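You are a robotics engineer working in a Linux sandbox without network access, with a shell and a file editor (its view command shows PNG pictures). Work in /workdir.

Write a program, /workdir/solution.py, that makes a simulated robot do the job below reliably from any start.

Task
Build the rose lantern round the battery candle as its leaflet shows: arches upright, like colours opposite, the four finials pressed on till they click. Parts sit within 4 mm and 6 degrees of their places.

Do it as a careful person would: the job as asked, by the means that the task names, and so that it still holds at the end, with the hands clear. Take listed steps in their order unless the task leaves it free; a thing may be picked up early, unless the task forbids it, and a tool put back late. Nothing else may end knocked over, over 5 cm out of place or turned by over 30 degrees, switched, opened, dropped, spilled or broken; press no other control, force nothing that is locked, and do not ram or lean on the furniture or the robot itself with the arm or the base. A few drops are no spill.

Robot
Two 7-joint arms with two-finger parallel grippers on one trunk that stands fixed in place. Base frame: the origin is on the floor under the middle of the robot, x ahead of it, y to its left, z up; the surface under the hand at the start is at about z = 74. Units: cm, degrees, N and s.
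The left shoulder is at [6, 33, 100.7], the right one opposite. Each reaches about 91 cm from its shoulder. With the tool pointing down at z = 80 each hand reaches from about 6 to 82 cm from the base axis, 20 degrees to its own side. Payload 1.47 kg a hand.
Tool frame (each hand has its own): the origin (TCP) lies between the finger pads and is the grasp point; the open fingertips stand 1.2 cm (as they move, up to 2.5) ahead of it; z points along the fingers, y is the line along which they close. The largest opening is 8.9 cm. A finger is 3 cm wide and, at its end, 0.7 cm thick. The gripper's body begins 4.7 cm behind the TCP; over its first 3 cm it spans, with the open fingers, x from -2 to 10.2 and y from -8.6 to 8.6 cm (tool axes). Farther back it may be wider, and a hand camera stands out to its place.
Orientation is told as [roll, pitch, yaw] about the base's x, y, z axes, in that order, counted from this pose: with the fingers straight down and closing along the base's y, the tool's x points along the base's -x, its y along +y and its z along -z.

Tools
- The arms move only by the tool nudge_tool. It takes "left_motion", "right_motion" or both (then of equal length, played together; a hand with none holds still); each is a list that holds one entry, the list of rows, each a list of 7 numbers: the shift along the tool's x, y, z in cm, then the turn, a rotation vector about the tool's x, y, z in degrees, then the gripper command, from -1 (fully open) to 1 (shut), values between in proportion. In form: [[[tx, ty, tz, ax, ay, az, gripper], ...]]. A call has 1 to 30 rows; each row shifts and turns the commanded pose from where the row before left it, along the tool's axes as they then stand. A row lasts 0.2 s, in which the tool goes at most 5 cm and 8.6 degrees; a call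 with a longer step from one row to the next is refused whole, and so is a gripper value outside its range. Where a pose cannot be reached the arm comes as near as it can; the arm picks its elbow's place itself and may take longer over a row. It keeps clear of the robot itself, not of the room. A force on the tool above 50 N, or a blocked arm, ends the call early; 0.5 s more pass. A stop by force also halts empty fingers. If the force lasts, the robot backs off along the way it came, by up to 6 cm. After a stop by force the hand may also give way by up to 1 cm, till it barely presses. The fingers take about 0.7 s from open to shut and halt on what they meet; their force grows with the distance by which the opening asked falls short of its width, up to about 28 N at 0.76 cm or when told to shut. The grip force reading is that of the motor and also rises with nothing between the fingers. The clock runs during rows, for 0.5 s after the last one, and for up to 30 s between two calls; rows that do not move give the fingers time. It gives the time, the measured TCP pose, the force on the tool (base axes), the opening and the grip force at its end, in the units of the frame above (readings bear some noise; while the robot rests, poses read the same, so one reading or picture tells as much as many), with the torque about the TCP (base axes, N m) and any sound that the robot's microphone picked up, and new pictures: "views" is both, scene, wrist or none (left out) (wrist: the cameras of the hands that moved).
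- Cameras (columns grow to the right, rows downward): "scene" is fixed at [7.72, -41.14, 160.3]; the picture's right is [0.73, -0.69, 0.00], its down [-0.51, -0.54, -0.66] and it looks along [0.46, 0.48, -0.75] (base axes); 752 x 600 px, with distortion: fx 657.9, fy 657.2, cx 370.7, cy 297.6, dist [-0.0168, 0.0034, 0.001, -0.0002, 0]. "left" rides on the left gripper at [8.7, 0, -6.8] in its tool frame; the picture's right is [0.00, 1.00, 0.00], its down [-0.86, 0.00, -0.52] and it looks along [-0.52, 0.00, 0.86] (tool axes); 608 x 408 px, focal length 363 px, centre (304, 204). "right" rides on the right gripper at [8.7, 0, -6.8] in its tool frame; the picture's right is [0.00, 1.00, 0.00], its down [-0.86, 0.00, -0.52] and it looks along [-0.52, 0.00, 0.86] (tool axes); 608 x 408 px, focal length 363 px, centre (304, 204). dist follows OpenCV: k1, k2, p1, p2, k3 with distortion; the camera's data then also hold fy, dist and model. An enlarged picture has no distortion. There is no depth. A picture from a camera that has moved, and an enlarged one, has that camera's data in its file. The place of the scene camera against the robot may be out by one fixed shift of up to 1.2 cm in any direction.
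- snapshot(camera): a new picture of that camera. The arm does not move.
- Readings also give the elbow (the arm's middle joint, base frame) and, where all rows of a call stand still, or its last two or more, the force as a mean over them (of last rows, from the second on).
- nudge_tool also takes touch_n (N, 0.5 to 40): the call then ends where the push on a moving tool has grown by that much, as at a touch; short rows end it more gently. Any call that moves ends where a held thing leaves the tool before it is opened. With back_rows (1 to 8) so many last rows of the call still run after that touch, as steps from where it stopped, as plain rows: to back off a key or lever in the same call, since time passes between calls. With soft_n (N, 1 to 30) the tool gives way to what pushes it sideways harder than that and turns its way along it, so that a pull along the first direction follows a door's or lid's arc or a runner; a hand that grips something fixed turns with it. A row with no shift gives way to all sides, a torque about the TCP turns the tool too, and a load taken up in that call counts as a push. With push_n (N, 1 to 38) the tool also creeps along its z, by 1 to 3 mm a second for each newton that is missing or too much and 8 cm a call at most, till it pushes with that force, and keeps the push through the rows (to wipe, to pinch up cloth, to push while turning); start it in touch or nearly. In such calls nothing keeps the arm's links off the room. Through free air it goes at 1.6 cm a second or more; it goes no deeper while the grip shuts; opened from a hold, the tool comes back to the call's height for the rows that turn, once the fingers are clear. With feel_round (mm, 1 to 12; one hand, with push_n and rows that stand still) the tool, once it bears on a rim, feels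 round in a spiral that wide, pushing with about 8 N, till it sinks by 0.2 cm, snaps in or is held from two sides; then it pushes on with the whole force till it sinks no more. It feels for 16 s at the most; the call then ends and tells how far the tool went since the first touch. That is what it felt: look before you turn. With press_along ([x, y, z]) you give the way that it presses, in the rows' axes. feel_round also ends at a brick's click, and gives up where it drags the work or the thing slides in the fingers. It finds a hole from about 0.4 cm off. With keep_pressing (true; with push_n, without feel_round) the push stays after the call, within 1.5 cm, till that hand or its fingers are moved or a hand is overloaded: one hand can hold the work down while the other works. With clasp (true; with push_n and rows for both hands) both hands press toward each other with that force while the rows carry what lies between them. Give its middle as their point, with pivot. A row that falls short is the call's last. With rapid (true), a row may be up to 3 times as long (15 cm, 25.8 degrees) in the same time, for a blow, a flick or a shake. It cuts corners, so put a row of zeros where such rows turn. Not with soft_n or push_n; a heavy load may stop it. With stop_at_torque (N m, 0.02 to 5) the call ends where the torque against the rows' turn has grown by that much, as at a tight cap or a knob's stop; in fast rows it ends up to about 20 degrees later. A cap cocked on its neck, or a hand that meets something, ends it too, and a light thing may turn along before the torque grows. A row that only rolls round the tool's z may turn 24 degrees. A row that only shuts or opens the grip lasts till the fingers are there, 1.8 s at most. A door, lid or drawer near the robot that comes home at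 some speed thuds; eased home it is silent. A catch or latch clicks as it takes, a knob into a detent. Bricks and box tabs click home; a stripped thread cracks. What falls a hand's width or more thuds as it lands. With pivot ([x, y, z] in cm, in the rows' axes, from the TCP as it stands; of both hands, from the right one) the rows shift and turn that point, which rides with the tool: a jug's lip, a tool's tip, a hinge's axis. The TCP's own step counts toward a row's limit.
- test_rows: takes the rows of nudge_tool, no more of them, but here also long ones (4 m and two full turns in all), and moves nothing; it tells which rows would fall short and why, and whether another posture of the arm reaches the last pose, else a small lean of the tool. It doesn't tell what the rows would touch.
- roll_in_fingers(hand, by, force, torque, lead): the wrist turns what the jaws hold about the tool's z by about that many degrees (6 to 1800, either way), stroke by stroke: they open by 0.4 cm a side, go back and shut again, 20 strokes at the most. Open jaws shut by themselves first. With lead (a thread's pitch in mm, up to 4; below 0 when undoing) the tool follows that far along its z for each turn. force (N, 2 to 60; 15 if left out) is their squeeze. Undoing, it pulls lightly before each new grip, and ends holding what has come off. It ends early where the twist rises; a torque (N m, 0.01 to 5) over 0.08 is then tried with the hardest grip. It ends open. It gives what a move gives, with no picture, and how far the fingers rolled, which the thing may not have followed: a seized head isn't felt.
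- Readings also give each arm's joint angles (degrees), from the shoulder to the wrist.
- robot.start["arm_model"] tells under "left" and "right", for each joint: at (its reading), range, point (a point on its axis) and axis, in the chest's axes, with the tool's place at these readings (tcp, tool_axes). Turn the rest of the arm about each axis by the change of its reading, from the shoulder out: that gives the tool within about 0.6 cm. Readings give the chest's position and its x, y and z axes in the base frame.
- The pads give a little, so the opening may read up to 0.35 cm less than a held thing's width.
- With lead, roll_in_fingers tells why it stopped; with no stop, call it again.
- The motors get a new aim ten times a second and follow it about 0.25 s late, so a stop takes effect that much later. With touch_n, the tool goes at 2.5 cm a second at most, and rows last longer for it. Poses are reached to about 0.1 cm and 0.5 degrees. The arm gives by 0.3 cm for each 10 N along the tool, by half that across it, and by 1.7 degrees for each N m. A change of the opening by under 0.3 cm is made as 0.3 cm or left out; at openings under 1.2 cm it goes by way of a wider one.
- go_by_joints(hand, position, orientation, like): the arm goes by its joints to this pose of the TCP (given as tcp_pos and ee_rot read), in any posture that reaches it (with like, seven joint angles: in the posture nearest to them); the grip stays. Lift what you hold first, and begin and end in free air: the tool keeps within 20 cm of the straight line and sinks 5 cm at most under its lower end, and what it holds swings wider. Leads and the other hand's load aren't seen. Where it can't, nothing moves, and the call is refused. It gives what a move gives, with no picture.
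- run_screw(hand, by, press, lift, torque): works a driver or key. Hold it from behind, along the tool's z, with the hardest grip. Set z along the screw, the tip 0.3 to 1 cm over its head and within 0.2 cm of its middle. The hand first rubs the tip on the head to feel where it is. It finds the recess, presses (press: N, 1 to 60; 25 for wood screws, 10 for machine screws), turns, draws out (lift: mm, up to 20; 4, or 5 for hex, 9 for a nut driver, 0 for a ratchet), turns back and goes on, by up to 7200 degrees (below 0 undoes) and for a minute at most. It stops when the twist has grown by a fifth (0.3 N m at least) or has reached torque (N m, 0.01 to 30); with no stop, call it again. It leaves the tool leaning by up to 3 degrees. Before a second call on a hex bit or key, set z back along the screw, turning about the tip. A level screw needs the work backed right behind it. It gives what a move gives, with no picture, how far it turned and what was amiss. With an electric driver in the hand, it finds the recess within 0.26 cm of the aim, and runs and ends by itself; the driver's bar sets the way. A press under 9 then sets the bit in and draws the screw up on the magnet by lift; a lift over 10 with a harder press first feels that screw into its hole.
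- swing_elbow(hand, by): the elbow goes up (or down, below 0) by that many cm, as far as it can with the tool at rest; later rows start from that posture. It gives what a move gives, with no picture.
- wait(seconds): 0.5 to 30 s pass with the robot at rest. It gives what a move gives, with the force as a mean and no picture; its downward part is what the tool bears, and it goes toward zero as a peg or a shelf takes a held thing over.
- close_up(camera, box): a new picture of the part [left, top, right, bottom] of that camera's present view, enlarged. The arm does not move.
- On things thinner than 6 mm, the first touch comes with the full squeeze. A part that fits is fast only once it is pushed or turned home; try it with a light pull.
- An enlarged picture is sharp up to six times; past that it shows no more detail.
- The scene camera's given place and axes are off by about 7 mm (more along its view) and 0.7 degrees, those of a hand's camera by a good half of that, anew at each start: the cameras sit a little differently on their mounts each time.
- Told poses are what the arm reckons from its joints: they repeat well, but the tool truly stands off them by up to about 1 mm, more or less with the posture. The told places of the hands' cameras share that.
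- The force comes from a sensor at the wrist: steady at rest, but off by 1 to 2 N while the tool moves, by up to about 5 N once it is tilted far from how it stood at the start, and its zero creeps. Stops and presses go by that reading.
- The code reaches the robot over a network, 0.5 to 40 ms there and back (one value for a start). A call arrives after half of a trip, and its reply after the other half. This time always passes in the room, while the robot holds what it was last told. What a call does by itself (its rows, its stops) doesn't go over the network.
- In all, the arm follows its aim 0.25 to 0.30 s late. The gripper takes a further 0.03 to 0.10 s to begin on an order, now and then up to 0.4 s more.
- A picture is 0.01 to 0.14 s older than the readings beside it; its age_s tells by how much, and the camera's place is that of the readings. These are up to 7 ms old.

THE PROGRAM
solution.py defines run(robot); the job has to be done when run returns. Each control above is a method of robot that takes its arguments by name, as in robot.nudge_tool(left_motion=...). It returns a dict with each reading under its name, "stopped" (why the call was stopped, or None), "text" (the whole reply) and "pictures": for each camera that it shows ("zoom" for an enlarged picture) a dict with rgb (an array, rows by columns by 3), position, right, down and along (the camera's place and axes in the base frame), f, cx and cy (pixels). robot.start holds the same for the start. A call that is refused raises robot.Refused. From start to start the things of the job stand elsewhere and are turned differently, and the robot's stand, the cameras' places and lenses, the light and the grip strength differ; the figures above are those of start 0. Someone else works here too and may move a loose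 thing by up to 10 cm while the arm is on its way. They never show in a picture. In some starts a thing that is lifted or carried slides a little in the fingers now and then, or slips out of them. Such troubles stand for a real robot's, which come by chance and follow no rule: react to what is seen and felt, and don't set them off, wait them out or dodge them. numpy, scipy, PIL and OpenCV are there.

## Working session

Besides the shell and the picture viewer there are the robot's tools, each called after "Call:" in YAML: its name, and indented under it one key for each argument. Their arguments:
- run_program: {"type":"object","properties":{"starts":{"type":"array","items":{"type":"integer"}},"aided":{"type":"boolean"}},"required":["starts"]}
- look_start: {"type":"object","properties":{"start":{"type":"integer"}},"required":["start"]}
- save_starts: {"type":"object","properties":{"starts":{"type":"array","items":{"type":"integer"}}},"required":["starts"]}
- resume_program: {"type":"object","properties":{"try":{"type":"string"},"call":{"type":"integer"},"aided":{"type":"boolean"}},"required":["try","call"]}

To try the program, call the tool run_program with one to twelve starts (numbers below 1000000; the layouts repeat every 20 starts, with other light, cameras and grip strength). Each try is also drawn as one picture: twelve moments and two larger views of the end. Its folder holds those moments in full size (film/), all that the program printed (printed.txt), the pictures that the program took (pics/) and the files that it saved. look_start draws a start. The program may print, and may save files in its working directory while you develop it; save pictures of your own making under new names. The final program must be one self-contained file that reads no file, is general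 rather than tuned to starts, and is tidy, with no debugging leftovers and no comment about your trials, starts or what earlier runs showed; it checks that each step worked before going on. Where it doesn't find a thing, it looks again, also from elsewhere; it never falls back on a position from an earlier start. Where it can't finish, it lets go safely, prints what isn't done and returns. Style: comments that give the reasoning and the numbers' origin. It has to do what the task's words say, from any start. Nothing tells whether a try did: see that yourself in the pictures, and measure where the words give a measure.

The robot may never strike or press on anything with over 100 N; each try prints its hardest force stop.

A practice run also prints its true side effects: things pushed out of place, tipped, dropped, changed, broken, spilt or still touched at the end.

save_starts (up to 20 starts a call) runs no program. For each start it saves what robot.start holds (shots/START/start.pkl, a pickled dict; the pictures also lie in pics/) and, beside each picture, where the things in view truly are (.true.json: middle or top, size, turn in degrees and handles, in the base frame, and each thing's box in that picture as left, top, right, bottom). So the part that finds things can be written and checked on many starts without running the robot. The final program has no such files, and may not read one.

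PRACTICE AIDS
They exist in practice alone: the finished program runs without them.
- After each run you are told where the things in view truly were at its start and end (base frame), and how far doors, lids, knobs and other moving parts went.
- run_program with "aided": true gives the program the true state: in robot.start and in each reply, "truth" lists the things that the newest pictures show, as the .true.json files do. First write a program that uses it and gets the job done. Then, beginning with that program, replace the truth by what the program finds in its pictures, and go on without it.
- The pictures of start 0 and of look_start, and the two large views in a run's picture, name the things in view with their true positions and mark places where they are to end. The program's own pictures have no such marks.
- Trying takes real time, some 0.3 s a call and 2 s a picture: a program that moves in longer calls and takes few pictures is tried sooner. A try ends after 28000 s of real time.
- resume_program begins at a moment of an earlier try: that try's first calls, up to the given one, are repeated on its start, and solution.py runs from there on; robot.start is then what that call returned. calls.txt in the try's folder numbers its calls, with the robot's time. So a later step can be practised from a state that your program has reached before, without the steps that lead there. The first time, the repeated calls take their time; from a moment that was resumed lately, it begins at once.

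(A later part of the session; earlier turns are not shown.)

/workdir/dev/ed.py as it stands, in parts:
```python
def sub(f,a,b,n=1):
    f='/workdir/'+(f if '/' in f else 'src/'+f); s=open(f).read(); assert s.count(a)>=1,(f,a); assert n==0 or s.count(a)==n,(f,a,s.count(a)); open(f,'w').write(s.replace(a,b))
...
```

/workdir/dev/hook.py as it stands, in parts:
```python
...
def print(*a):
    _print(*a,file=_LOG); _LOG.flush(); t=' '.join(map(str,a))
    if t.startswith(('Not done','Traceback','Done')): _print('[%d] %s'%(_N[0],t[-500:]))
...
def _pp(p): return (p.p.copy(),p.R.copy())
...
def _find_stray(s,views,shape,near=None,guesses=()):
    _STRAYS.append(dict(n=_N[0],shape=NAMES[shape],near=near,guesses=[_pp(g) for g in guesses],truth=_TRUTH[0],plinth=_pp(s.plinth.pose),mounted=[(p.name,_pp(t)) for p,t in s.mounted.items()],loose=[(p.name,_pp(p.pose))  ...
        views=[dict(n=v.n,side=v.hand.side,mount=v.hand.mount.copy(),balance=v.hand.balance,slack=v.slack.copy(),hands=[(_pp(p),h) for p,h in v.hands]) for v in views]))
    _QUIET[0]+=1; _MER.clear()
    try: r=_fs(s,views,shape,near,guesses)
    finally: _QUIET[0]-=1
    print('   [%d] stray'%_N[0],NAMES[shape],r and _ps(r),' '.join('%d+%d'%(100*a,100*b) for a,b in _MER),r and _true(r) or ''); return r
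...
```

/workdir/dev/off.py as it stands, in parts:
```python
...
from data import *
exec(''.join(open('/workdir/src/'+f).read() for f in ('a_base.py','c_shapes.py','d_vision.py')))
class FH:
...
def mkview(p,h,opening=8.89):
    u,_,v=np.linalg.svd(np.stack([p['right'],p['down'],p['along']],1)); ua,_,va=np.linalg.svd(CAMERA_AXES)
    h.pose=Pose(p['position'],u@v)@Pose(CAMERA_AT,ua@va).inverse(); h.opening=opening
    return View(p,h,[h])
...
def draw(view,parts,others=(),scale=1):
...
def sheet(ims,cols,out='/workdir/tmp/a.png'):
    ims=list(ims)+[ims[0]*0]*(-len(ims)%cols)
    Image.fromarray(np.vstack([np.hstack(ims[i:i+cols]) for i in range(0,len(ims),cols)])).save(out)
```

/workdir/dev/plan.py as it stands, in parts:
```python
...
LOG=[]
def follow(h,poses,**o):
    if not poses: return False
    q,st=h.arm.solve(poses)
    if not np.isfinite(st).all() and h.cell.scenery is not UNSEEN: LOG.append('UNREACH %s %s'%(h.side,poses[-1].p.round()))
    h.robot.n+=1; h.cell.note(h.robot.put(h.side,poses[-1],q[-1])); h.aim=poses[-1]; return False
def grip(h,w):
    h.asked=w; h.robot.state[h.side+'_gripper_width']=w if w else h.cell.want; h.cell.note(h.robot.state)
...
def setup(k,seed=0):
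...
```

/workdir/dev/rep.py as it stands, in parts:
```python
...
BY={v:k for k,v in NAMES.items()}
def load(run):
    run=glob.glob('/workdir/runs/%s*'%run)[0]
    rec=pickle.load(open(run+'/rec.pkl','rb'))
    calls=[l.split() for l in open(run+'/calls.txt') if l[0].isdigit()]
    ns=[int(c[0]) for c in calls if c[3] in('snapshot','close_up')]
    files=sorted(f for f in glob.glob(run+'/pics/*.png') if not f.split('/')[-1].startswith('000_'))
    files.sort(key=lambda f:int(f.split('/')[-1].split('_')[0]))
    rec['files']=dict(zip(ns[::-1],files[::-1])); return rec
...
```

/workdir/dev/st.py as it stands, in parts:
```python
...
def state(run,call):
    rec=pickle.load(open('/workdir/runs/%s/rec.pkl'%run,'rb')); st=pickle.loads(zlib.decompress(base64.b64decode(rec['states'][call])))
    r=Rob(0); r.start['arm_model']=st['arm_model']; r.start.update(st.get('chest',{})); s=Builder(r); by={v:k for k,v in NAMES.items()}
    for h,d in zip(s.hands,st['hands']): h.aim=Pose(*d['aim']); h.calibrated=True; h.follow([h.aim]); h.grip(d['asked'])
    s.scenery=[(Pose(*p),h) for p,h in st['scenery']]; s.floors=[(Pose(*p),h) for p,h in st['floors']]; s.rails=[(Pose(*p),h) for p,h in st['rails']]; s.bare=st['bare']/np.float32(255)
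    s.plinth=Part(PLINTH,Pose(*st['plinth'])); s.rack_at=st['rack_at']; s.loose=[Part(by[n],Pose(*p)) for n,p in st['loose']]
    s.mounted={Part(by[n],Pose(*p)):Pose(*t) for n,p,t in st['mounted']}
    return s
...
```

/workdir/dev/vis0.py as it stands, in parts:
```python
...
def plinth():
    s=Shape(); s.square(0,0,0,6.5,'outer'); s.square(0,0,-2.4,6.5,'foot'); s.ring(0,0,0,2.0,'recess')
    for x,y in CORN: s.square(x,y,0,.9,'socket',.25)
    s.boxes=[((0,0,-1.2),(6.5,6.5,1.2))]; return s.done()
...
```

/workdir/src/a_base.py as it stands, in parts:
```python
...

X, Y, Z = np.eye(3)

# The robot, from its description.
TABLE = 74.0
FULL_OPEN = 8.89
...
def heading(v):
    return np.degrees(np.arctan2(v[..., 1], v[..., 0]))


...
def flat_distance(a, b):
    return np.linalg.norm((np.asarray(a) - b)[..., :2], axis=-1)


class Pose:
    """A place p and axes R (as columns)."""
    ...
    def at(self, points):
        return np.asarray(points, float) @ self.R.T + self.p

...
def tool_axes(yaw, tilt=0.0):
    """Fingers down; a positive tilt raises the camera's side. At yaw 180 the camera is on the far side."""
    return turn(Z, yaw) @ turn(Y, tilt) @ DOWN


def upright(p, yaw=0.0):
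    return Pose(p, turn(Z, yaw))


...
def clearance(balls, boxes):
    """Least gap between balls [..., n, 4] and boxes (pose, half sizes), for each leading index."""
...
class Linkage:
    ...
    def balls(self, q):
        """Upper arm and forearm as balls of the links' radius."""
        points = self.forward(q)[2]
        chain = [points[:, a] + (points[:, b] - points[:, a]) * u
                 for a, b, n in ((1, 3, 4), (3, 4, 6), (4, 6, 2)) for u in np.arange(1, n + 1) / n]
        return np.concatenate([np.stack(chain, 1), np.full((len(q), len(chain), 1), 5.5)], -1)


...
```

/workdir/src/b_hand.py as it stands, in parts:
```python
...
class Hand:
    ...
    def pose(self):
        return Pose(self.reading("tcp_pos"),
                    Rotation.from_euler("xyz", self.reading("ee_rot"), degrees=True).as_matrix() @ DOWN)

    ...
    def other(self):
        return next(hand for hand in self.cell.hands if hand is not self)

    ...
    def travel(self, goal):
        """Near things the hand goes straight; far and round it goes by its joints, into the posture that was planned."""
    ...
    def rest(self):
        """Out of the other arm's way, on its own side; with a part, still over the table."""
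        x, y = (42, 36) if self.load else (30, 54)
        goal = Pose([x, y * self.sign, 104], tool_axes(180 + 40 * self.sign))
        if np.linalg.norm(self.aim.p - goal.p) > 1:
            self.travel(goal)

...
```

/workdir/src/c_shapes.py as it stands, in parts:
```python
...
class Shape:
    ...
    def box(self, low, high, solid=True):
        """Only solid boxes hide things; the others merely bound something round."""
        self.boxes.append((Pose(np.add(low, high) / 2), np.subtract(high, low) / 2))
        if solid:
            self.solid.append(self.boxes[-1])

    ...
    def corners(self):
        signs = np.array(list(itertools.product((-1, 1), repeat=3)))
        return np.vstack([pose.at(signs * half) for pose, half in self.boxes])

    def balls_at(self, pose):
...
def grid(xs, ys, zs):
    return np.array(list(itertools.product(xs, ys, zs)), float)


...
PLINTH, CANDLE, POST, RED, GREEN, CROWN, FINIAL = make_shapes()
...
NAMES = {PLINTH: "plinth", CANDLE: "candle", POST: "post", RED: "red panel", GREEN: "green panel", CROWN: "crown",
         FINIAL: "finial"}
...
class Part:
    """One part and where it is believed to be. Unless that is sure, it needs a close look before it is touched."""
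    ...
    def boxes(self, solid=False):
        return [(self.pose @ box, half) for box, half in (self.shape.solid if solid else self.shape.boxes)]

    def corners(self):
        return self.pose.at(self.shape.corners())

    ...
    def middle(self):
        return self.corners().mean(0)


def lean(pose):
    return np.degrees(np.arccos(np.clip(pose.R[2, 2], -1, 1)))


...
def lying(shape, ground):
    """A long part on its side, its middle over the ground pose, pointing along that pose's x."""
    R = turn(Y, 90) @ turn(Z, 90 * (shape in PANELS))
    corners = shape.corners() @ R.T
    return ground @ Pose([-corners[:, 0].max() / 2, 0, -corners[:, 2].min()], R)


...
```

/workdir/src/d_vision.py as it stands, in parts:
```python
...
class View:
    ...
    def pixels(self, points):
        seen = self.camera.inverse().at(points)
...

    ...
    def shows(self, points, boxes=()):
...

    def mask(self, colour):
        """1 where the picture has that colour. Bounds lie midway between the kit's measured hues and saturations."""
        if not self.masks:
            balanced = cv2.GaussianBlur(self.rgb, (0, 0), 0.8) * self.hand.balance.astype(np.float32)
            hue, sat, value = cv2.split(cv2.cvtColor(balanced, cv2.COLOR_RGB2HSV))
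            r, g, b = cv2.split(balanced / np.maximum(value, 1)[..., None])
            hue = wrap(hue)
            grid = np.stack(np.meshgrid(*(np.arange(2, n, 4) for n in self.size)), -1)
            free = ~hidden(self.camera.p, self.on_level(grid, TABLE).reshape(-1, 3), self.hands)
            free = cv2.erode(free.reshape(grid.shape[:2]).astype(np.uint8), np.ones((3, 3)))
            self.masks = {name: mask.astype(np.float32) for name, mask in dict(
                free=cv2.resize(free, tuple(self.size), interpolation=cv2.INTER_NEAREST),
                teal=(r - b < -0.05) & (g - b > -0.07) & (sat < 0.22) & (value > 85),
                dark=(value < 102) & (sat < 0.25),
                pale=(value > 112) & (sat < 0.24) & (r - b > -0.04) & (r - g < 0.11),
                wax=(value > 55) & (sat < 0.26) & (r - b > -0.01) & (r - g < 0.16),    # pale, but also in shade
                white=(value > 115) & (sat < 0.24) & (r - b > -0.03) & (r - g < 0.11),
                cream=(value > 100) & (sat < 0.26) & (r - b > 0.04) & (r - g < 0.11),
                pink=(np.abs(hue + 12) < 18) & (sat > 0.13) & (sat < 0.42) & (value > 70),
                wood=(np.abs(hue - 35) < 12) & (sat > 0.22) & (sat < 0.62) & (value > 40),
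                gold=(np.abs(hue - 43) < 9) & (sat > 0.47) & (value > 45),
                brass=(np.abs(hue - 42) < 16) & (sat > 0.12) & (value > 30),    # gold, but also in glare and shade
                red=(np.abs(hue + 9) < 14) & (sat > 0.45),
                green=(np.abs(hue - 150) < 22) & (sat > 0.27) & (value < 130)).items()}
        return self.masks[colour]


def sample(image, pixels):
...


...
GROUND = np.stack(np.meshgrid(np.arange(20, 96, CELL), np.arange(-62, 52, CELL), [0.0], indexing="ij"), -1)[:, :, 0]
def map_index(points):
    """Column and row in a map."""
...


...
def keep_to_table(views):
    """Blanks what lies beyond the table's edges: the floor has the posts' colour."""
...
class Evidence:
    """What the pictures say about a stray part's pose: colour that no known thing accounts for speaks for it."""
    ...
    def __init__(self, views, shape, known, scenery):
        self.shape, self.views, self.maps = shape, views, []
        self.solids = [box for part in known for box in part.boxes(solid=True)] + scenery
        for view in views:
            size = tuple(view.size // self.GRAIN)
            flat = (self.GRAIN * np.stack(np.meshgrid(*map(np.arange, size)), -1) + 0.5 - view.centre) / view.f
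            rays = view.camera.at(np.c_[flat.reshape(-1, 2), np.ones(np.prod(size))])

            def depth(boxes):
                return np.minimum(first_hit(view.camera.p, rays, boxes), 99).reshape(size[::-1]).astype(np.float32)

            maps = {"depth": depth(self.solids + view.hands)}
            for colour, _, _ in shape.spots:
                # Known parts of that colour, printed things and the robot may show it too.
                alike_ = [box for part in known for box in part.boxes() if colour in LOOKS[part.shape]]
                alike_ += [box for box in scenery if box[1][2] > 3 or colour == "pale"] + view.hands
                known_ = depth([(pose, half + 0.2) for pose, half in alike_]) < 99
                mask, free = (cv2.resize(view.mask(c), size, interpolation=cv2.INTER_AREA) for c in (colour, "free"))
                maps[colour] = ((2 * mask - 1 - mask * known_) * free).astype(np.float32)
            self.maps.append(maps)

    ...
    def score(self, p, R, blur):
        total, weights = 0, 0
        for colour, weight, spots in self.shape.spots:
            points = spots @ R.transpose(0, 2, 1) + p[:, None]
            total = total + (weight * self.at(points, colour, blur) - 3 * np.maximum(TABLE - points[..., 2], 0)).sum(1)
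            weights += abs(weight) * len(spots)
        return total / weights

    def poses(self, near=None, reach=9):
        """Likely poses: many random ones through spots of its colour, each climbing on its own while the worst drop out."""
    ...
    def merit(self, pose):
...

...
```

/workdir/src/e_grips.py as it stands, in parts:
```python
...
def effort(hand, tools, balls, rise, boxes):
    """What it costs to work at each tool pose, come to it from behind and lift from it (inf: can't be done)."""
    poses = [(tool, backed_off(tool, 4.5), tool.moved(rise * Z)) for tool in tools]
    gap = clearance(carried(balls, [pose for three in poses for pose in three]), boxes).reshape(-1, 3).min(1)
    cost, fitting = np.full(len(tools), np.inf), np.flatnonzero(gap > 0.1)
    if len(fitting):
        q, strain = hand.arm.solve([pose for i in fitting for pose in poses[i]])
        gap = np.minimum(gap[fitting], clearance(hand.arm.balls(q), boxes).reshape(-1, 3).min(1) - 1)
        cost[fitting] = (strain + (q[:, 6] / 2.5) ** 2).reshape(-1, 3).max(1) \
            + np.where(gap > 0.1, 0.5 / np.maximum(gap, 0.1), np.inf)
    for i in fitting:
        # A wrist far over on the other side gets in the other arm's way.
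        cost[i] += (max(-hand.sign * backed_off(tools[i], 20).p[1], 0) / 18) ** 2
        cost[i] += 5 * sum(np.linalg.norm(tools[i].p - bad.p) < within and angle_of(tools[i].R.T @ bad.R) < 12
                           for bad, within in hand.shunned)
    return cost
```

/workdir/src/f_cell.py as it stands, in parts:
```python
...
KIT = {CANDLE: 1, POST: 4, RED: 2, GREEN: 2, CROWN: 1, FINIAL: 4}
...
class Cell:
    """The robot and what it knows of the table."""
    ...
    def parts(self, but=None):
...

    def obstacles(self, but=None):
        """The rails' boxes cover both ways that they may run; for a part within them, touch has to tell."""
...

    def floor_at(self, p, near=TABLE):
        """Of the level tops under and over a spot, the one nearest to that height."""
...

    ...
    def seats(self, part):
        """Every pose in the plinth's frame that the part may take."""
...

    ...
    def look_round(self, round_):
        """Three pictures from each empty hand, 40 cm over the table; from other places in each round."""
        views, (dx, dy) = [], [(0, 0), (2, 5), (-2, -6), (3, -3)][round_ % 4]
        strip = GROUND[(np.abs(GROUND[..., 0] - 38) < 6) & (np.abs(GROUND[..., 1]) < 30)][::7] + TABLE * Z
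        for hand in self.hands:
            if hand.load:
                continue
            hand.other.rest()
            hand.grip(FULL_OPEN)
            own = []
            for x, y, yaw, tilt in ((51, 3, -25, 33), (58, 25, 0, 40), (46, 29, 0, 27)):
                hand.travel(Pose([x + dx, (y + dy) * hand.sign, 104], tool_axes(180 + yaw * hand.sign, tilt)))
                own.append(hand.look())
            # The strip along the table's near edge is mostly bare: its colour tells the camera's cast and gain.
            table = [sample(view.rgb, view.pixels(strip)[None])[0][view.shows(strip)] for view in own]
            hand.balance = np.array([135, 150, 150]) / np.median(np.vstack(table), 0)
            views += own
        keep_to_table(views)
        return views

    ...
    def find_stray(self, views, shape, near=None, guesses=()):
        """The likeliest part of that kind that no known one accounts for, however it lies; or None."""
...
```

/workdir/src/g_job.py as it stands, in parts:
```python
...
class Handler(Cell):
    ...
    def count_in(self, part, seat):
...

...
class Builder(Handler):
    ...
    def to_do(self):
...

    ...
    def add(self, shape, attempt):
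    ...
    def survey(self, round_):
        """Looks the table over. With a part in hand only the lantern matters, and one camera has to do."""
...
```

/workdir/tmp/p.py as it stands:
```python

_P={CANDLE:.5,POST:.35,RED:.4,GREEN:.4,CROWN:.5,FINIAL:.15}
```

View /workdir/tmp/a.png

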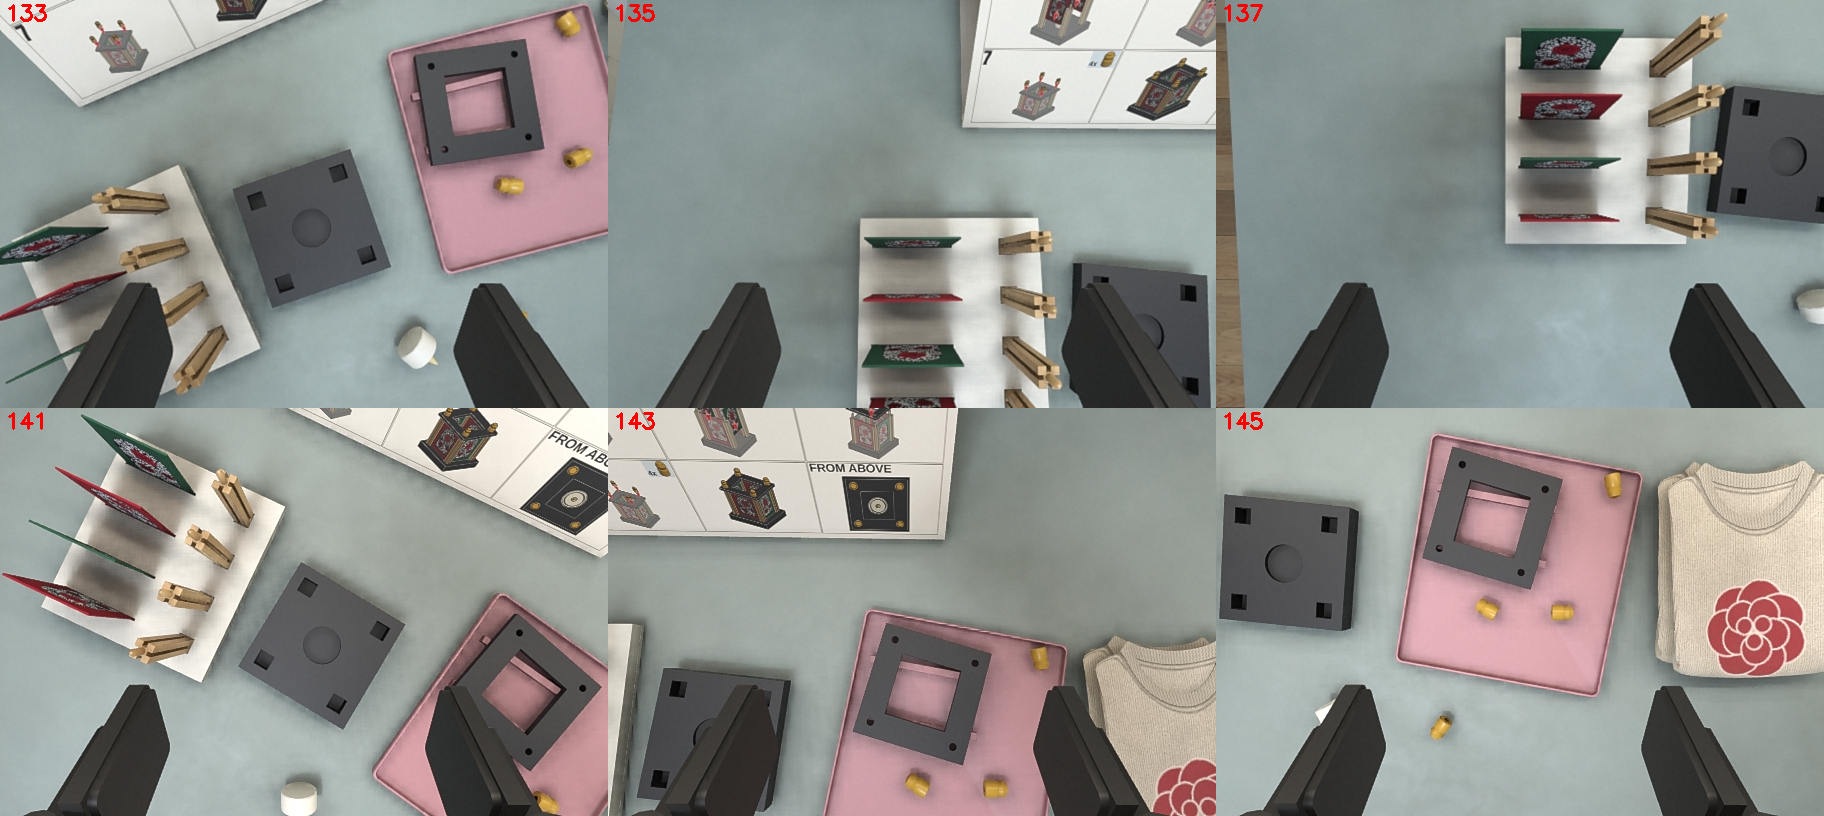

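```bash
cd /workdir && cat > dev/stray.py <<'EOF'
"""stray.py RUNPREFIX [n...]: replays recorded searches for strays with the present code -> tmp/a.png"""
from rep import *
import time
exec(open('/workdir/src/f_cell.py').read())
def mk(rec,r):
    hands={}; views=[]
    for v in r['views']:
        h=hands.setdefault(v['side'],FH(v['side'])); h.mount=v['mount'].copy(); h.balance=v['balance']
        w=mkview(pic(rec['files'][v['n']]),h); w.hands=[(Pose(*p),s) for p,s in v['hands']]; w.slack=v['slack'].copy(); views.append(w)
    if r['near'] is None: keep_to_table(views)
    c=Cell.__new__(Cell); c.plinth=Part(PLINTH,Pose(*r['plinth'])); c.mounted={Part(BY[n],c.plinth.pose@Pose(*t)):Pose(*t) for n,t in r['mounted']}
    c.loose=[Part(BY[n],Pose(*p)) for n,p in r['loose']]; c.scenery=[(Pose(*p),h) for p,h in r['scenery']]; c.floors=[(Pose(*p),h) for p,h in r.get('floors',[])]; c.rails=[]
    return c,views
_MER=[]; _ver=Cell.verified; _mer=Evidence.merit
def _verified(s,*a): r=_ver(s,*a); _MER.append([r,None]); return r
def _merit(s,p):
    r=_mer(s,p)
    if _MER and _MER[-1][1] is None: _MER[-1][1]=r
    return r
Cell.verified=_verified; Evidence.merit=_merit
def tru(r,p):
    T=[t for t in r['truth'] if all(w in t['name'] for w in p.name.split()) and 'centre' in t and 'rack' not in t['name']]
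    if not T: return ''
    t=min(T,key=lambda t:np.linalg.norm(t['centre']-p.middle)); return 'err %s tilt %s'%((p.middle-t['centre']).round(2),t.get('tilt'))
if __name__=='__main__':
    np.set_printoptions(suppress=True); ims=[]
    for run in sorted(glob.glob('/workdir/runs/%s*'%sys.argv[1])):
        run=run.split('/')[-1]; rec=load(run)
        for r in rec['strays']:
            if sys.argv[2:] and str(r['n']) not in sys.argv[2:]: continue
            c,views=mk(rec,r); _MER.clear(); t=time.time()
            p=c.find_stray(views,BY[r['shape']],r['near'],[Pose(*g) for g in r['guesses']])
            print(run,r['n'],r['shape'],'wide' if r['near'] is None else 'close',p and '%s L%d h%d %s'%(p.middle.round(1),lean(p.pose),heading(p.pose.R[:,2]),tru(r,p)),' '.join('%d+%d'%(100*a,100*(b or 0)) for a,b in _MER),'%.0fs'%(time.time()-t),flush=True)
            if sys.argv[2:]: ims+=[cv2.resize(draw(v,[p] if p else [],c.parts()),(608,408)) for v in views]
    if ims: sheet(ims,3)
EOF
cat > tmp/e1.py <<'EOF'
import sys; sys.path.insert(0,'/workdir/dev')
from stray import *
rec=load('030_start1'); r=[r for r in rec['strays'] if r['n']==145][0]; c,views=mk(rec,r)
ev=Evidence(views,CANDLE,c.parts(),c.scenery)
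ims=[cv2.resize(np.dstack([(m['pale']+1)*127,(m['brass']+1)*127,(m['pale']+1)*127]).astype(np.uint8),(608,408)) for m in ev.maps]; sheet(ims,3)
P=ev.poses()
for p in P: print(p.p.round(1),round(lean(p)),ev.merit(p))
t=lying(CANDLE,upright([39.4,-6.7,74],-154)); print(ev.merit(t))
EOF
python tmp/e1.py
```

```text
[ 69.9 -37.   87.2] 88 0.3605207739399236
[ 71.2 -38.2  85. ] 116 0.35974945533769065
[ 70.7 -37.8  86.4] 117 0.35974945416897214
[ 71.4 -38.5  84.1] 103 0.3597494085889496
[ 70.9 -38.2  85.9] 121 0.35974598073751574
[ 71.5 -39.3  83.8] 130 0.3589778492307005
[ 69.5 -35.4  86.3] 74 0.3529411764705882
[ 68.1 -36.8  85.6] 78 0.3529411764705882
[ 68.  -37.   86.5] 81 0.3529411764705882
[ 68.6 -37.3  84.9] 75 0.3529411764705882
[ 69.1 -37.6  84. ] 66 0.3529411764705882
[ 68.4 -36.6  86.2] 66 0.3529411764705882
0.4165591968201115
```

View /workdir/tmp/a.png

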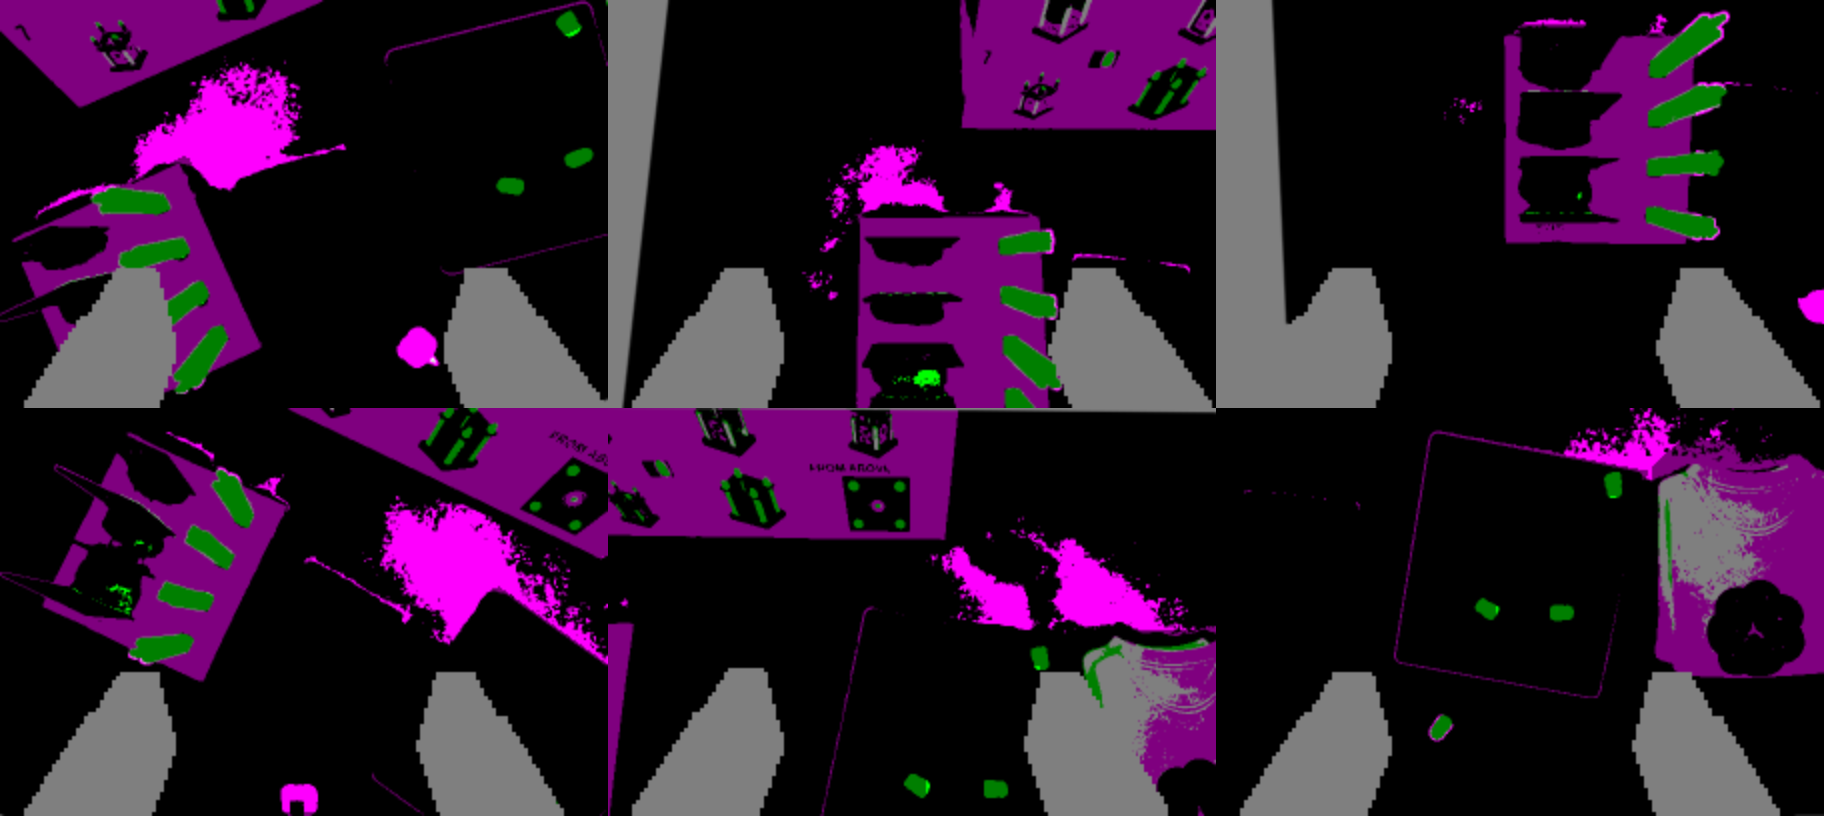

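```bash
cd /workdir && cat > tmp/e2.py <<'EOF'
import sys; sys.path.insert(0,'/workdir/dev')
from stray import *
np.set_printoptions(suppress=True,precision=2,linewidth=200)
def stats(v,pts):
    pts=pts[v.shows(pts)]
    if len(pts)<5: return None
    c=sample(cv2.GaussianBlur(v.rgb,(0,0),.8)*v.hand.balance.astype(np.float32),v.pixels(pts)[None])[0]; val=c.max(1)
    return np.c_[val,(c[:,0]-c[:,2])/val,(c[:,0]-c[:,1])/val]
for run,n in (('030_start1',145),('030_start1',120),('030_start1',91),('030_start1',97),('030_start3',210),('030_start3',245)):
    rec=load(run); r=[r for r in rec['strays'] if r['n']==n][0]; c,views=mk(rec,r)
    t=[t for t in r['truth'] if 'candle' in t['name']]
    ctr=np.array(t[0]['centre']) if t else np.array([39.4,-6.7,75.8])
    g=grid(*[np.linspace(-.9,.9,5)]*3)+ctr
    tb=grid(np.arange(66,73.),np.arange(-16,6.),[74])
    for v in views:
        a,b=stats(v,g),stats(v,tb)
        if a is not None: print(run,n,'candle',np.percentile(a,[10,50,90],axis=0).T.ravel(),'| table', '' if b is None else np.percentile(b,[50,95],axis=0).T.ravel())
EOF
python tmp/e2.py
```

```text
030_start1 145 candle [152.56 215.17 221.06  -0.01   0.     0.07  -0.03  -0.02  -0.01] | table [143.16 159.92  -0.04  -0.02  -0.08  -0.07]
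030_start1 145 candle [133.27 174.27 196.87  -0.03  -0.02   0.07  -0.05  -0.03  -0.01] | table [156.45 158.09  -0.07  -0.06  -0.09  -0.08]
030_start1 145 candle [172.18 205.66 208.68  -0.05  -0.04   0.03  -0.04  -0.04  -0.02] | table [133.14 145.04  -0.04  -0.02  -0.08  -0.07]
030_start1 120 candle [ 68.63 151.09 172.24  -0.09   0.04   0.27  -0.1   -0.     0.04] | table 
030_start1 120 candle [ 96.17 174.49 181.67  -0.11   0.     0.24  -0.11  -0.02   0.02] | table 
030_start1 120 candle [104.97 137.19 212.26  -0.05  -0.     0.26  -0.08  -0.04   0.03] | table 
030_start1 91 candle [184.79 200.34 204.18  -0.     0.01   0.08  -0.02  -0.02   0.01] | table [142.09 152.5   -0.05   0.17  -0.08   0.2 ]
030_start1 91 candle [150.77 156.56 185.54   0.04   0.06   0.11  -0.01   0.     0.02] | table [138.19 144.12  -0.04   0.19  -0.08   0.22]
030_start1 91 candle [194.06 206.32 217.66  -0.     0.07   0.08  -0.02   0.     0.01] | table [160.51 164.16  -0.06   0.15  -0.09   0.19]
030_start1 91 candle [179.78 200.11 206.34  -0.     0.04   0.08  -0.02  -0.01   0.01] | table [148.08 153.13  -0.07   0.15  -0.09   0.19]
030_start1 97 candle [161.09 181.46 185.79   0.03   0.08   0.09  -0.01   0.     0.01] | table 
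030_start1 97 candle [180.82 202.08 217.57  -0.01   0.07   0.09  -0.03   0.     0.02] | table 
030_start1 97 candle [200.   211.12 212.54  -0.02  -0.01   0.06  -0.03  -0.03  -0.  ] | table 
030_start3 210 candle [184.67 198.1  213.13   0.03   0.05   0.19  -0.01  -0.     0.04] | table [158.43 170.65  -0.05   0.17  -0.08   0.22]
030_start3 210 candle [131.78 195.54 207.29   0.01   0.02   0.2   -0.02  -0.02   0.04] | table [169.49 173.73  -0.07   0.16  -0.09   0.2 ]
030_start3 210 candle [131.22 152.1  165.6    0.06   0.07   0.22   0.     0.01   0.04] | table [141.34 148.3   -0.05   0.2   -0.08   0.24]
030_start3 210 candle [151.88 166.07 178.39   0.02   0.03   0.22  -0.02  -0.01   0.04] | table [136.78 142.61  -0.07   0.16  -0.09   0.2 ]
030_start3 210 candle [163.7  185.54 203.07  -0.01   0.03   0.25  -0.04  -0.01   0.04] | table [140.32 154.6   -0.07   0.15  -0.09   0.19]
030_start3 245 candle [166.75 184.41 200.37   0.03   0.06   0.26  -0.01   0.     0.05] | table 
030_start3 245 candle [156.44 199.   206.62   0.02   0.03   0.28  -0.02  -0.01   0.04] | table 
030_start3 245 candle [133.29 168.8  191.24   0.04   0.08   0.35  -0.01   0.01   0.07] | table 
```

```bash
cd /workdir && ls dev tmp/*.py && cat dev/ed.py dev/mk.py && cat dev/data.py | head -40
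```

```text
tmp/c.py
tmp/d.py
tmp/d1.py
tmp/d2.py
tmp/d3.py
tmp/d4.py
tmp/d5.py
tmp/d6.py
tmp/d7.py
tmp/d8.py
tmp/e.py
tmp/e1.py
tmp/e2.py
tmp/g1.py
tmp/p.py

dev:
data.py
drop.py
ed.py
hook.py
kin.py
lg.py
lib0.py
m1.py
m2.py
m3.py
m4.py
mk.py
mont.py
mot.py
off.py
pics.py
plan.py
rep.py
showlog.py
st.py
stray.py
sub.py
sum.py
vis0.py
def sub(f,a,b,n=1):
    f='/workdir/'+(f if '/' in f else 'src/'+f); s=open(f).read(); assert s.count(a)>=1,(f,a); assert n==0 or s.count(a)==n,(f,a,s.count(a)); open(f,'w').write(s.replace(a,b))
def between(f,a,b,new):
    """replaces from the start of a up to (not including) b"""
    f='/workdir/'+(f if '/' in f else 'src/'+f); s=open(f).read(); assert s.count(a)==1,(a,s.count(a)); i=s.index(a); j=s.index(b,i+1) if b else len(s); open(f,'w').write(s[:i]+new+s[j:])
"""mk.py [final | RUN CALL]: builds solution.py"""
import sys,glob,pickle
s=''.join(open(f).read() for f in sorted(glob.glob('/workdir/src/[a-g]_*.py')))
if sys.argv[1:]!=['final']:
    h=open('/workdir/dev/hook.py').read()
    if len(sys.argv)>2 and sys.argv[1]!='-':
        st=pickle.load(open('/workdir/runs/%s/rec.pkl'%sys.argv[1],'rb'))['states'][int(sys.argv[2])]
        h=h.replace('#STATE','_STATE=_pk.loads(_zl.decompress(_b64.b64decode(%r)))'%st)
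    s+=h
    for a in sys.argv[3:]: s+=open(a).read()
open('/workdir/solution.py','w').write(s); compile(s,'s','exec')
import json,glob,numpy as np
from PIL import Image
def pic(f):
    d=json.load(open(f[:-4]+'.json')); d['rgb']=np.array(Image.open(f).convert('RGB')); d['file']=f; return d
def survey(k):
    r=glob.glob('/workdir/runs/00[89]_start%d'%k)[0]
    return {s:[pic(f) for f in sorted(glob.glob(r+'/pics/*_%s.png'%s))[1:]] for s in('left','right')}
def truth(k):
    out={}
    for f in glob.glob('/workdir/shots/%d/pics/*.true.json'%k):
        for t in json.load(open(f))['things']: out[(t['name'],tuple(t['centre']))]=t
    return list(out.values())
def px(p,P):
    R=np.stack([p['right'],p['down'],p['along']],1); C=(np.array(P)-p['position'])@R
    return np.array([p['cx'],p['cy']])-.5+p['f']*C[...,:2]/C[...,2:]
```

```bash
cd /workdir && cat > tmp/ed1.py <<'EOF'
import sys; sys.path.insert(0,'/workdir/dev')
from ed import *
sub('c_shapes.py',"return np.degrees(np.arccos(np.clip(pose.R[2, 2], -1, 1)))","return float(np.degrees(np.arccos(np.clip(pose.R[2, 2], -1, 1))))")
sub('d_vision.py',"pale=(value > 112) & (sat < 0.24) & (r - b > -0.04) & (r - g < 0.11),","pale=(value > 112) & (sat < 0.24) & (r - b > -0.06) & (np.abs(r - g - 0.027) < 0.083),")
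sub('d_vision.py',"""        self.solids = [box for part in known for box in part.boxes(solid=True)] + scenery
        for view in views:""","""        solids = [box for part in known for box in part.boxes(solid=True)] + scenery
        # For each spot, how high the things reach that it could rest on.
        tops = [np.where(first_hit_below(GROUND, box), box_top(box), TABLE) for box in solids]
        for view in views:""") if 0 else None
sub('d_vision.py',"""        self.solids = [box for part in known for box in part.boxes(solid=True)] + scenery
""","""        solids = [box for part in known for box in part.boxes(solid=True)] + scenery
        self.support = np.full(GROUND.shape[:2], TABLE, np.float32)    # how high the things reach that it could rest on
        for pose, half in sorted(solids, key=lambda box: box[0].p[2] + box[1][2]):
            outline = cv2.convexHull(map_index(pose.at(SIGNS * (half + 1))).astype(np.int32))
            cv2.fillConvexPoly(self.support, outline, pose.p[2] + half[2])
""")
sub('d_vision.py',"depth(self.solids + view.hands)","depth(solids + view.hands)")
sub('d_vision.py',"""        total, weights = 0, 0
        for colour, weight, spots in self.shape.spots:
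            points = spots @ R.transpose(0, 2, 1) + p[:, None]
            total = total + (weight * self.at(points, colour, blur) - 3 * np.maximum(TABLE - points[..., 2], 0)).sum(1)
            weights += abs(weight) * len(spots)
        return total / weights
""","""        \"\"\"How well each pose's colours agree, less what it sinks into the table or floats in the air.\"\"\"
        total, weights, air = 0, 0, np.inf
        for colour, weight, spots in self.shape.spots:
            points = spots @ R.transpose(0, 2, 1) + p[:, None]
            total = total + (weight * self.at(points, colour, blur) - 3 * np.maximum(TABLE - points[..., 2], 0)).sum(1)
            weights += abs(weight) * len(spots)
            air = np.minimum(air, (points[..., 2] - sample(self.support, map_index(points))).min(1))
        return total / weights - 0.15 * np.clip(air - 0.8, 0, 10)
""")
sub('c_shapes.py',"""        signs = np.array(list(itertools.product((-1, 1), repeat=3)))
        return np.vstack([pose.at(signs * half) for pose, half in self.boxes])""","""        return np.vstack([pose.at(SIGNS * half) for pose, half in self.boxes])""")
sub('a_base.py',"X, Y, Z = np.eye(3)\n","X, Y, Z = np.eye(3)\nSIGNS = np.array(list(itertools.product((-1, 1), repeat=3)))    # a box's corners\n")
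sub('e_grips.py',"""        gap = np.minimum(gap[fitting], clearance(hand.arm.balls(q), boxes).reshape(-1, 3).min(1) - 1)
""","""        pedestal = (Pose(hand.other.arm.shoulder), np.array([13, 13, 30]))    # with the margin that the robot keeps
        gap = np.minimum(gap[fitting], clearance(hand.arm.balls(q), [*boxes, pedestal]).reshape(-1, 3).min(1) - 1)
""")
sub('dev/hook.py',"loose=[(p.name,_pp(p.pose)) for p in s.loose],scenery=[(_pp(p),h) for p,h in s.scenery],\n","loose=[(p.name,_pp(p.pose)) for p in s.loose],scenery=[(_pp(p),h) for p,h in s.scenery],floors=[(_pp(p),h) for p,h in s.floors],\n")
sub('dev/st.py',"s.loose=[Part(by[n],Pose(*p)) for n,p in st['loose']]","s.loose=[Part(by[n],Pose(*p),u) for (n,p),u in zip(st['loose'],st['sure'])]")
EOF
python tmp/ed1.py && python dev/stray.py 030_start1 > tmp/o1.txt & cd /workdir; sleep 3; for k in 0 2 3 5 6 7 9; do python dev/stray.py 030_start$k; done; wait; cat tmp/o1.txt
```

```text
030_start0 131 post wide [32.2 -2.2 76.7] L134 h123 err [-2.94 -0.84  1.92] tilt 90 33+21 39+35 36+19 32+23 6s
030_start0 138 post close None 0+-59 0+-63 4+-225 0+-58 3s
030_start0 152 post wide [37.2 -2.  75. ] L94 h-15 err [ 2.13 -0.62  0.16] tilt 90 59+16 61+27 57+23 57+4 6s
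030_start0 160 post close [32.8 -0.9 74.8] L90 h165 err [-2.27  0.54 -0.05] tilt 90 88+76 88+76 62+63 62+62 4s
030_start2 229 green panel wide [60.  17.4 76.1] L90 h179 err [-0.07 -0.01  0.03] tilt 90 92+73 36+-9 21+-40 78+59 6s
030_start2 241 green panel close [60.  17.3 76.2] L89 h179 err [-0.06 -0.06  0.1 ] tilt 90 98+74 0+0 0+0 84+60 3s
030_start3 210 candle wide [ 55.1 -12.   76.3] L10 h89 err [ 0.05 -0.38 -0.09] tilt 21 76+51 78+51 26+-20 39+24 4s
030_start3 216 candle close [ 55.1 -11.8  76.3] L21 h90 err [ 0.05 -0.2  -0.1 ] tilt 21 93+60 0+-5 42+7 3s
030_start3 230 candle close [ 55.4 -11.5  76.3] L20 h89 err [-0.02 -0.09 -0.12] tilt 20 85+64 87+65 0+0 82+19 3s
030_start3 245 candle close [ 54.4 -10.8  75.8] L0 h77 err [ 0.11 -0.09 -0.07] tilt 0 90+70 27+-10 0+-47 40+17 3s
030_start3 446 red panel wide [52.5  0.4 81.5] L6 h-21 err [ 0.08 -0.18  0.18] tilt 6 78+32 75+24 81+23 77+22 6s
030_start3 455 red panel close [52.5  0.5 81.4] L5 h-17 err [ 0.1  -0.12  0.11] tilt 6 92+50 92+50 64+25 79+39 4s
030_start5 134 post wide [59.6 -3.3 83. ] L0 h-75 err [ 0.01 -0.12  2.34] tilt 0 83+68 73+64 21+-50 70+62 6s
030_start5 141 post close [59.7 -3.4 83. ] L0 h102 err [ 0.15 -0.16  2.34] tilt 0 97+79 0+0 1+-67 72+70 3s
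030_start6 256 green panel wide [63.7 14.2 78.4] L31 h-61 err [-0.01 -0.07  0.11] tilt 32 90+66 34+28 36+25 81+53 5s
030_start6 266 green panel close [63.7 14.3 78.4] L31 h-61 err [ 0.   -0.02  0.09] tilt 32 95+76 30+27 0+-8 85+63 3s
030_start7 261 green panel wide [56.1 27.2 79.5] L0 h-100 err [-0.03 -0.07 -0.03] tilt 0 78+13 77+5 7+-37 57+12 6s
030_start7 270 green panel close [56.1 27.2 79.6] L0 h131 err [-0.01 -0.06  0.1 ] tilt 0 97+46 0+0 0+0 72+34 3s
030_start9 97 post wide [ 61.1 -21.7  75.6] L83 h-90 err [ 0.12 -2.46  0.11] tilt 84 82+76 76+75 75+75 62+58 6s
030_start9 104 post close [ 61.1 -21.7  75.7] L83 h-90 err [ 0.06 -2.54  0.22] tilt 84 90+79 0+0 0+0 60+64 3s
030_start1 77 candle wide [ 55.2 -16.   75.7] L130 h-24 err [ 0.02 -0.1   0.04] tilt 133 97+32 97+32 57+32 27+-54 5s
030_start1 91 candle wide [ 54.5 -15.7  77.2] L4 h-137 err [-0.72  0.17  1.51] tilt 133 47+31 55+23 32+-34 36+19 5s
030_start1 97 candle close [ 55.2 -16.   75.7] L130 h-25 err [-0.   -0.09 -0.05] tilt 133 95+28 44+30 43+24 23+-47 3s
030_start1 120 candle close [39.4 -6.7 75.8] L90 h-154 err [ 0.01 -0.14  0.03] tilt 92 57+69 0+0 58+69 22+-63 3s
030_start1 145 candle wide [39.4 -6.7 76. ] L88 h-154 err [ 0.03 -0.13  0.17] tilt 92 68+45 32+-20 34+-28 34+4 6s
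030_start1 159 candle wide [39.4 -6.7 75.7] L90 h-153 err [ 0.03 -0.12 -0.06] tilt 92 70+54 40+-3 36+-19 20+-16 5s
030_start1 173 candle wide [39.5 -6.8 75.8] L89 h-153 err [ 0.1  -0.17  0.02] tilt 92 62+57 31+-1 35+-17 22+-48 4s
030_start1 187 candle wide [39.4 -6.7 75.8] L89 h-154 err [-0.02 -0.13  0.01] tilt 92 69+53 29+-3 26+-32 19+-22 5s
030_start1 201 candle wide [39.3 -6.8 76.4] L72 h-153 err [-0.13 -0.25  0.63] tilt 92 56+34 42+13 36+-19 35+0 5s
030_start1 215 candle wide [39.4 -6.7 75.7] L89 h-153 err [ 0.02 -0.13 -0.06] tilt 92 71+54 38+-5 31+-17 21+-18 5s
030_start1 229 candle wide None 38+13 28+15 30+15 36+-11 5s
030_start1 243 candle wide [39.4 -6.7 75.8] L89 h-153 err [ 0.04 -0.11 -0.01] tilt 92 70+52 34+-6 30+-32 23+-43 5s
030_start1 257 candle wide [39.7 -6.7 76.4] L42 h-151 err [ 0.26 -0.05  0.65] tilt 92 54+40 43+15 32+-20 34+3 5s
```

```bash
cd /workdir && cat > tmp/ed2.py <<'EOF'
import sys; sys.path.insert(0,'/workdir/dev')
from ed import *
sub('f_cell.py','''        """Three pictures from each empty hand, 40 cm over the table; from other places in each round."""''','''        """Pictures from each empty hand, 40 cm over the table. Later rounds look from other places, and at the near edge."""''')
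sub('f_cell.py',"in ((51, 3, -25, 33), (58, 25, 0, 40), (46, 29, 0, 27)):","in ((51, 3, -25, 33), (58, 25, 0, 40), (46, 29, 0, 27), (41, 12, -15, 25))[:3 + (round_ > 0)]:")
EOF
python tmp/ed2.py; cat >> dev/st.py <<'EOF'
def ideal(job):
    def look_round(r):
        for h in job.hands:
            if not h.load: h.other.rest(); h.grip(FULL_OPEN); h.travel(Pose([41,12*h.sign,104],tool_axes(180-15*h.sign,25)))
    job.find_stray=lambda v,sh,near=None,g=():Part(sh,g[0]) if g else None; job.verified=lambda *a:1
    job.look_round,job.find_plinth,job.find_loose=look_round,lambda v:0,lambda v:[]
    bare=job.bare; plan.level_map=lambda *a:bare
    plan.finial_pose=lambda v,spot,fl:min((p for p in job.loose if p.shape is FINIAL),key=lambda p:flat_distance(p.middle,spot)).pose
def one(job,shape):
    """adds one part of that kind"""
    LOG.clear(); t=time.time(); n=len(job.mounted)
    for a in range(6):
        try: job.add(shape,a)
        except Trouble as e: LOG.append('!'+str(e))
        if len(job.mounted)>n: break
    return '%s %ds %s'%('ok' if len(job.mounted)>n else 'FAILED',time.time()-t,' '.join(LOG))
if __name__=='__main__':
    for a in sys.argv[1:]:
        run,_,n=a.partition(':'); rec=pickle.load(open('/workdir/runs/%s/rec.pkl'%run,'rb')); n=int(n or max(rec['states']))
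        job=state(run,n); ideal(job); shape=job.to_do()[0]
        last=[r for r in rec['strays'] if r['n']>=n]
        P(run,n,NAMES[shape],[(p.middle.round(1),round(lean(p.pose))) for p in job.loose if p.shape is shape and not p.sure],one(job,shape),flush=True)
EOF
python dev/st.py 030_start0 030_start2 030_start3 030_start5 > tmp/o1.txt & python dev/st.py 030_start6 030_start7 030_start9 030_start1:91; wait; cat tmp/o1.txt
```

```text
030_start6 256 green panel [(array([63.7, 14.2, 78.4]), 31)] FAILED 6s gr:lR1 !the left hand has no free way !the left hand has no free way !the left hand has no free way !the left hand has no free way gr:lR1 !the left hand has no free way
030_start7 261 green panel [(array([56.1, 27.3, 79. ]), 0)] ok 5s gr:lS0
030_start9 97 post [(array([ 61.1, -21.7,  75.6]), 83)] ok 3s po:rR2
030_start1 91 candle [(array([ 54.5, -15.7,  77.2]), 4)] ok 3s ca:rS1
030_start0 152 post [(array([37.3, -2.2, 75.1]), 96)] ok 11s po:lC1 po:lR2
030_start2 229 green panel [(array([60. , 17.4, 76.1]), 90)] FAILED 4s gr:lC0 !the left hand has no free way !the left hand has no free way !the left hand has no free way !the left hand has no free way !the left hand has no free way !the left hand has no free way
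030_start3 446 red panel [(array([52.6, -0.1, 81.3]), 5)] ok 4s re:rS0
030_start5 134 post [(array([59.6, -3.3, 83.1]), 1)] ok 3s po:rS0
```

```bash
cd /workdir && sed -i 's/^    if not poses: return False$/    if not poses: return False\n    if o.get("touch_n")==3: return True/' dev/plan.py && python dev/st.py 030_start6 > tmp/o1.txt & cd /workdir; sleep 1; python dev/st.py 030_start2; wait; cat tmp/o1.txt
```

```text
030_start2 229 green panel [(array([60. , 17.4, 76.1]), 90)] ok 11s gr:lC0 gr:rR1
030_start6 256 green panel [(array([63.7, 14.2, 78.4]), 31)] ok 4s gr:lR1
```

```bash
cd /workdir && cat > dev/mc.py <<'EOF'
"""mc.py SEED N: plans the recovery of parts that lie at random places"""
from st import *
rng=np.random.default_rng(int(sys.argv[1]))
for it in range(int(sys.argv[2])):
    k=int(rng.integers(20)); job,loose=setup(k); 
    try: job.survey(0)
    except Exception as e: P(k,'survey',repr(e)); continue
    shape=[CANDLE,POST,POST,RED,GREEN,GREEN,CROWN,FINIAL][rng.integers(8)]
    if sum(p.shape is shape for p in loose)<1: continue
    order=[s for s,c in KIT.items() for _ in range(c)]; n=order.index(shape)+int(rng.integers(KIT[shape]))
    for s in order[:n]:
        c=[p for p in job.loose if p.shape is s]
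        if not c: continue
        p=c[rng.integers(len(c))]; seats=job.seats(p); seat=seats[rng.integers(len(seats))]; p.pose=job.plinth.pose@seat; job.count_in(p,seat)
    c=[p for p in job.loose if p.shape is shape]
    if not c: continue
    part=c[rng.integers(len(c))]; home=part.middle
    for _ in range(300):
        u=rng.uniform(); at=np.r_[(home*u+job.plinth.pose.p*(1-u))[:2]+rng.normal(0,7,2),0]; at[2]=job.floor_at(at,77)
        g=upright(at,rng.uniform(0,360)); part.pose=g if shape is CROWN else lying(shape,g)
        if clearance(shape.balls_at(part.pose),[b for b in job.obstacles(part)[2:]]+[(p,h-[0,0,.05]) for p,h in job.floors[:0]])>0.02 and at[0]>30 and all(job.floor_at(q,77)<=at[2]+.01 for q in part.corners()) and np.mean([job.floor_at(q,77)>at[2]-.01 for q in part.corners()])>.6: break
    else: continue
    if shape is FINIAL: job.loose=[p for p in job.loose if p.shape is not FINIAL or p is part]
    part.sure=False
    P(k,NAMES[shape],n,part.middle.round(1),'h%d'%heading(part.pose.R[:,2]),'plinth',job.plinth.pose.p[:2].round(),one(job,shape)[:260],flush=True)
EOF
nohup python dev/mc.py 1 70 > tmp/mc1.txt 2>&1 &
cd /workdir; nohup python dev/mc.py 2 70 > tmp/mc2.txt 2>&1 &
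cd /workdir; echo '_P={CANDLE:.3,POST:.3,RED:.35,GREEN:.35,CROWN:.4,FINIAL:.12}' > tmp/p.py; python dev/mk.py - - tmp/p.py dev/drop.py
```

```text
(no output)
```

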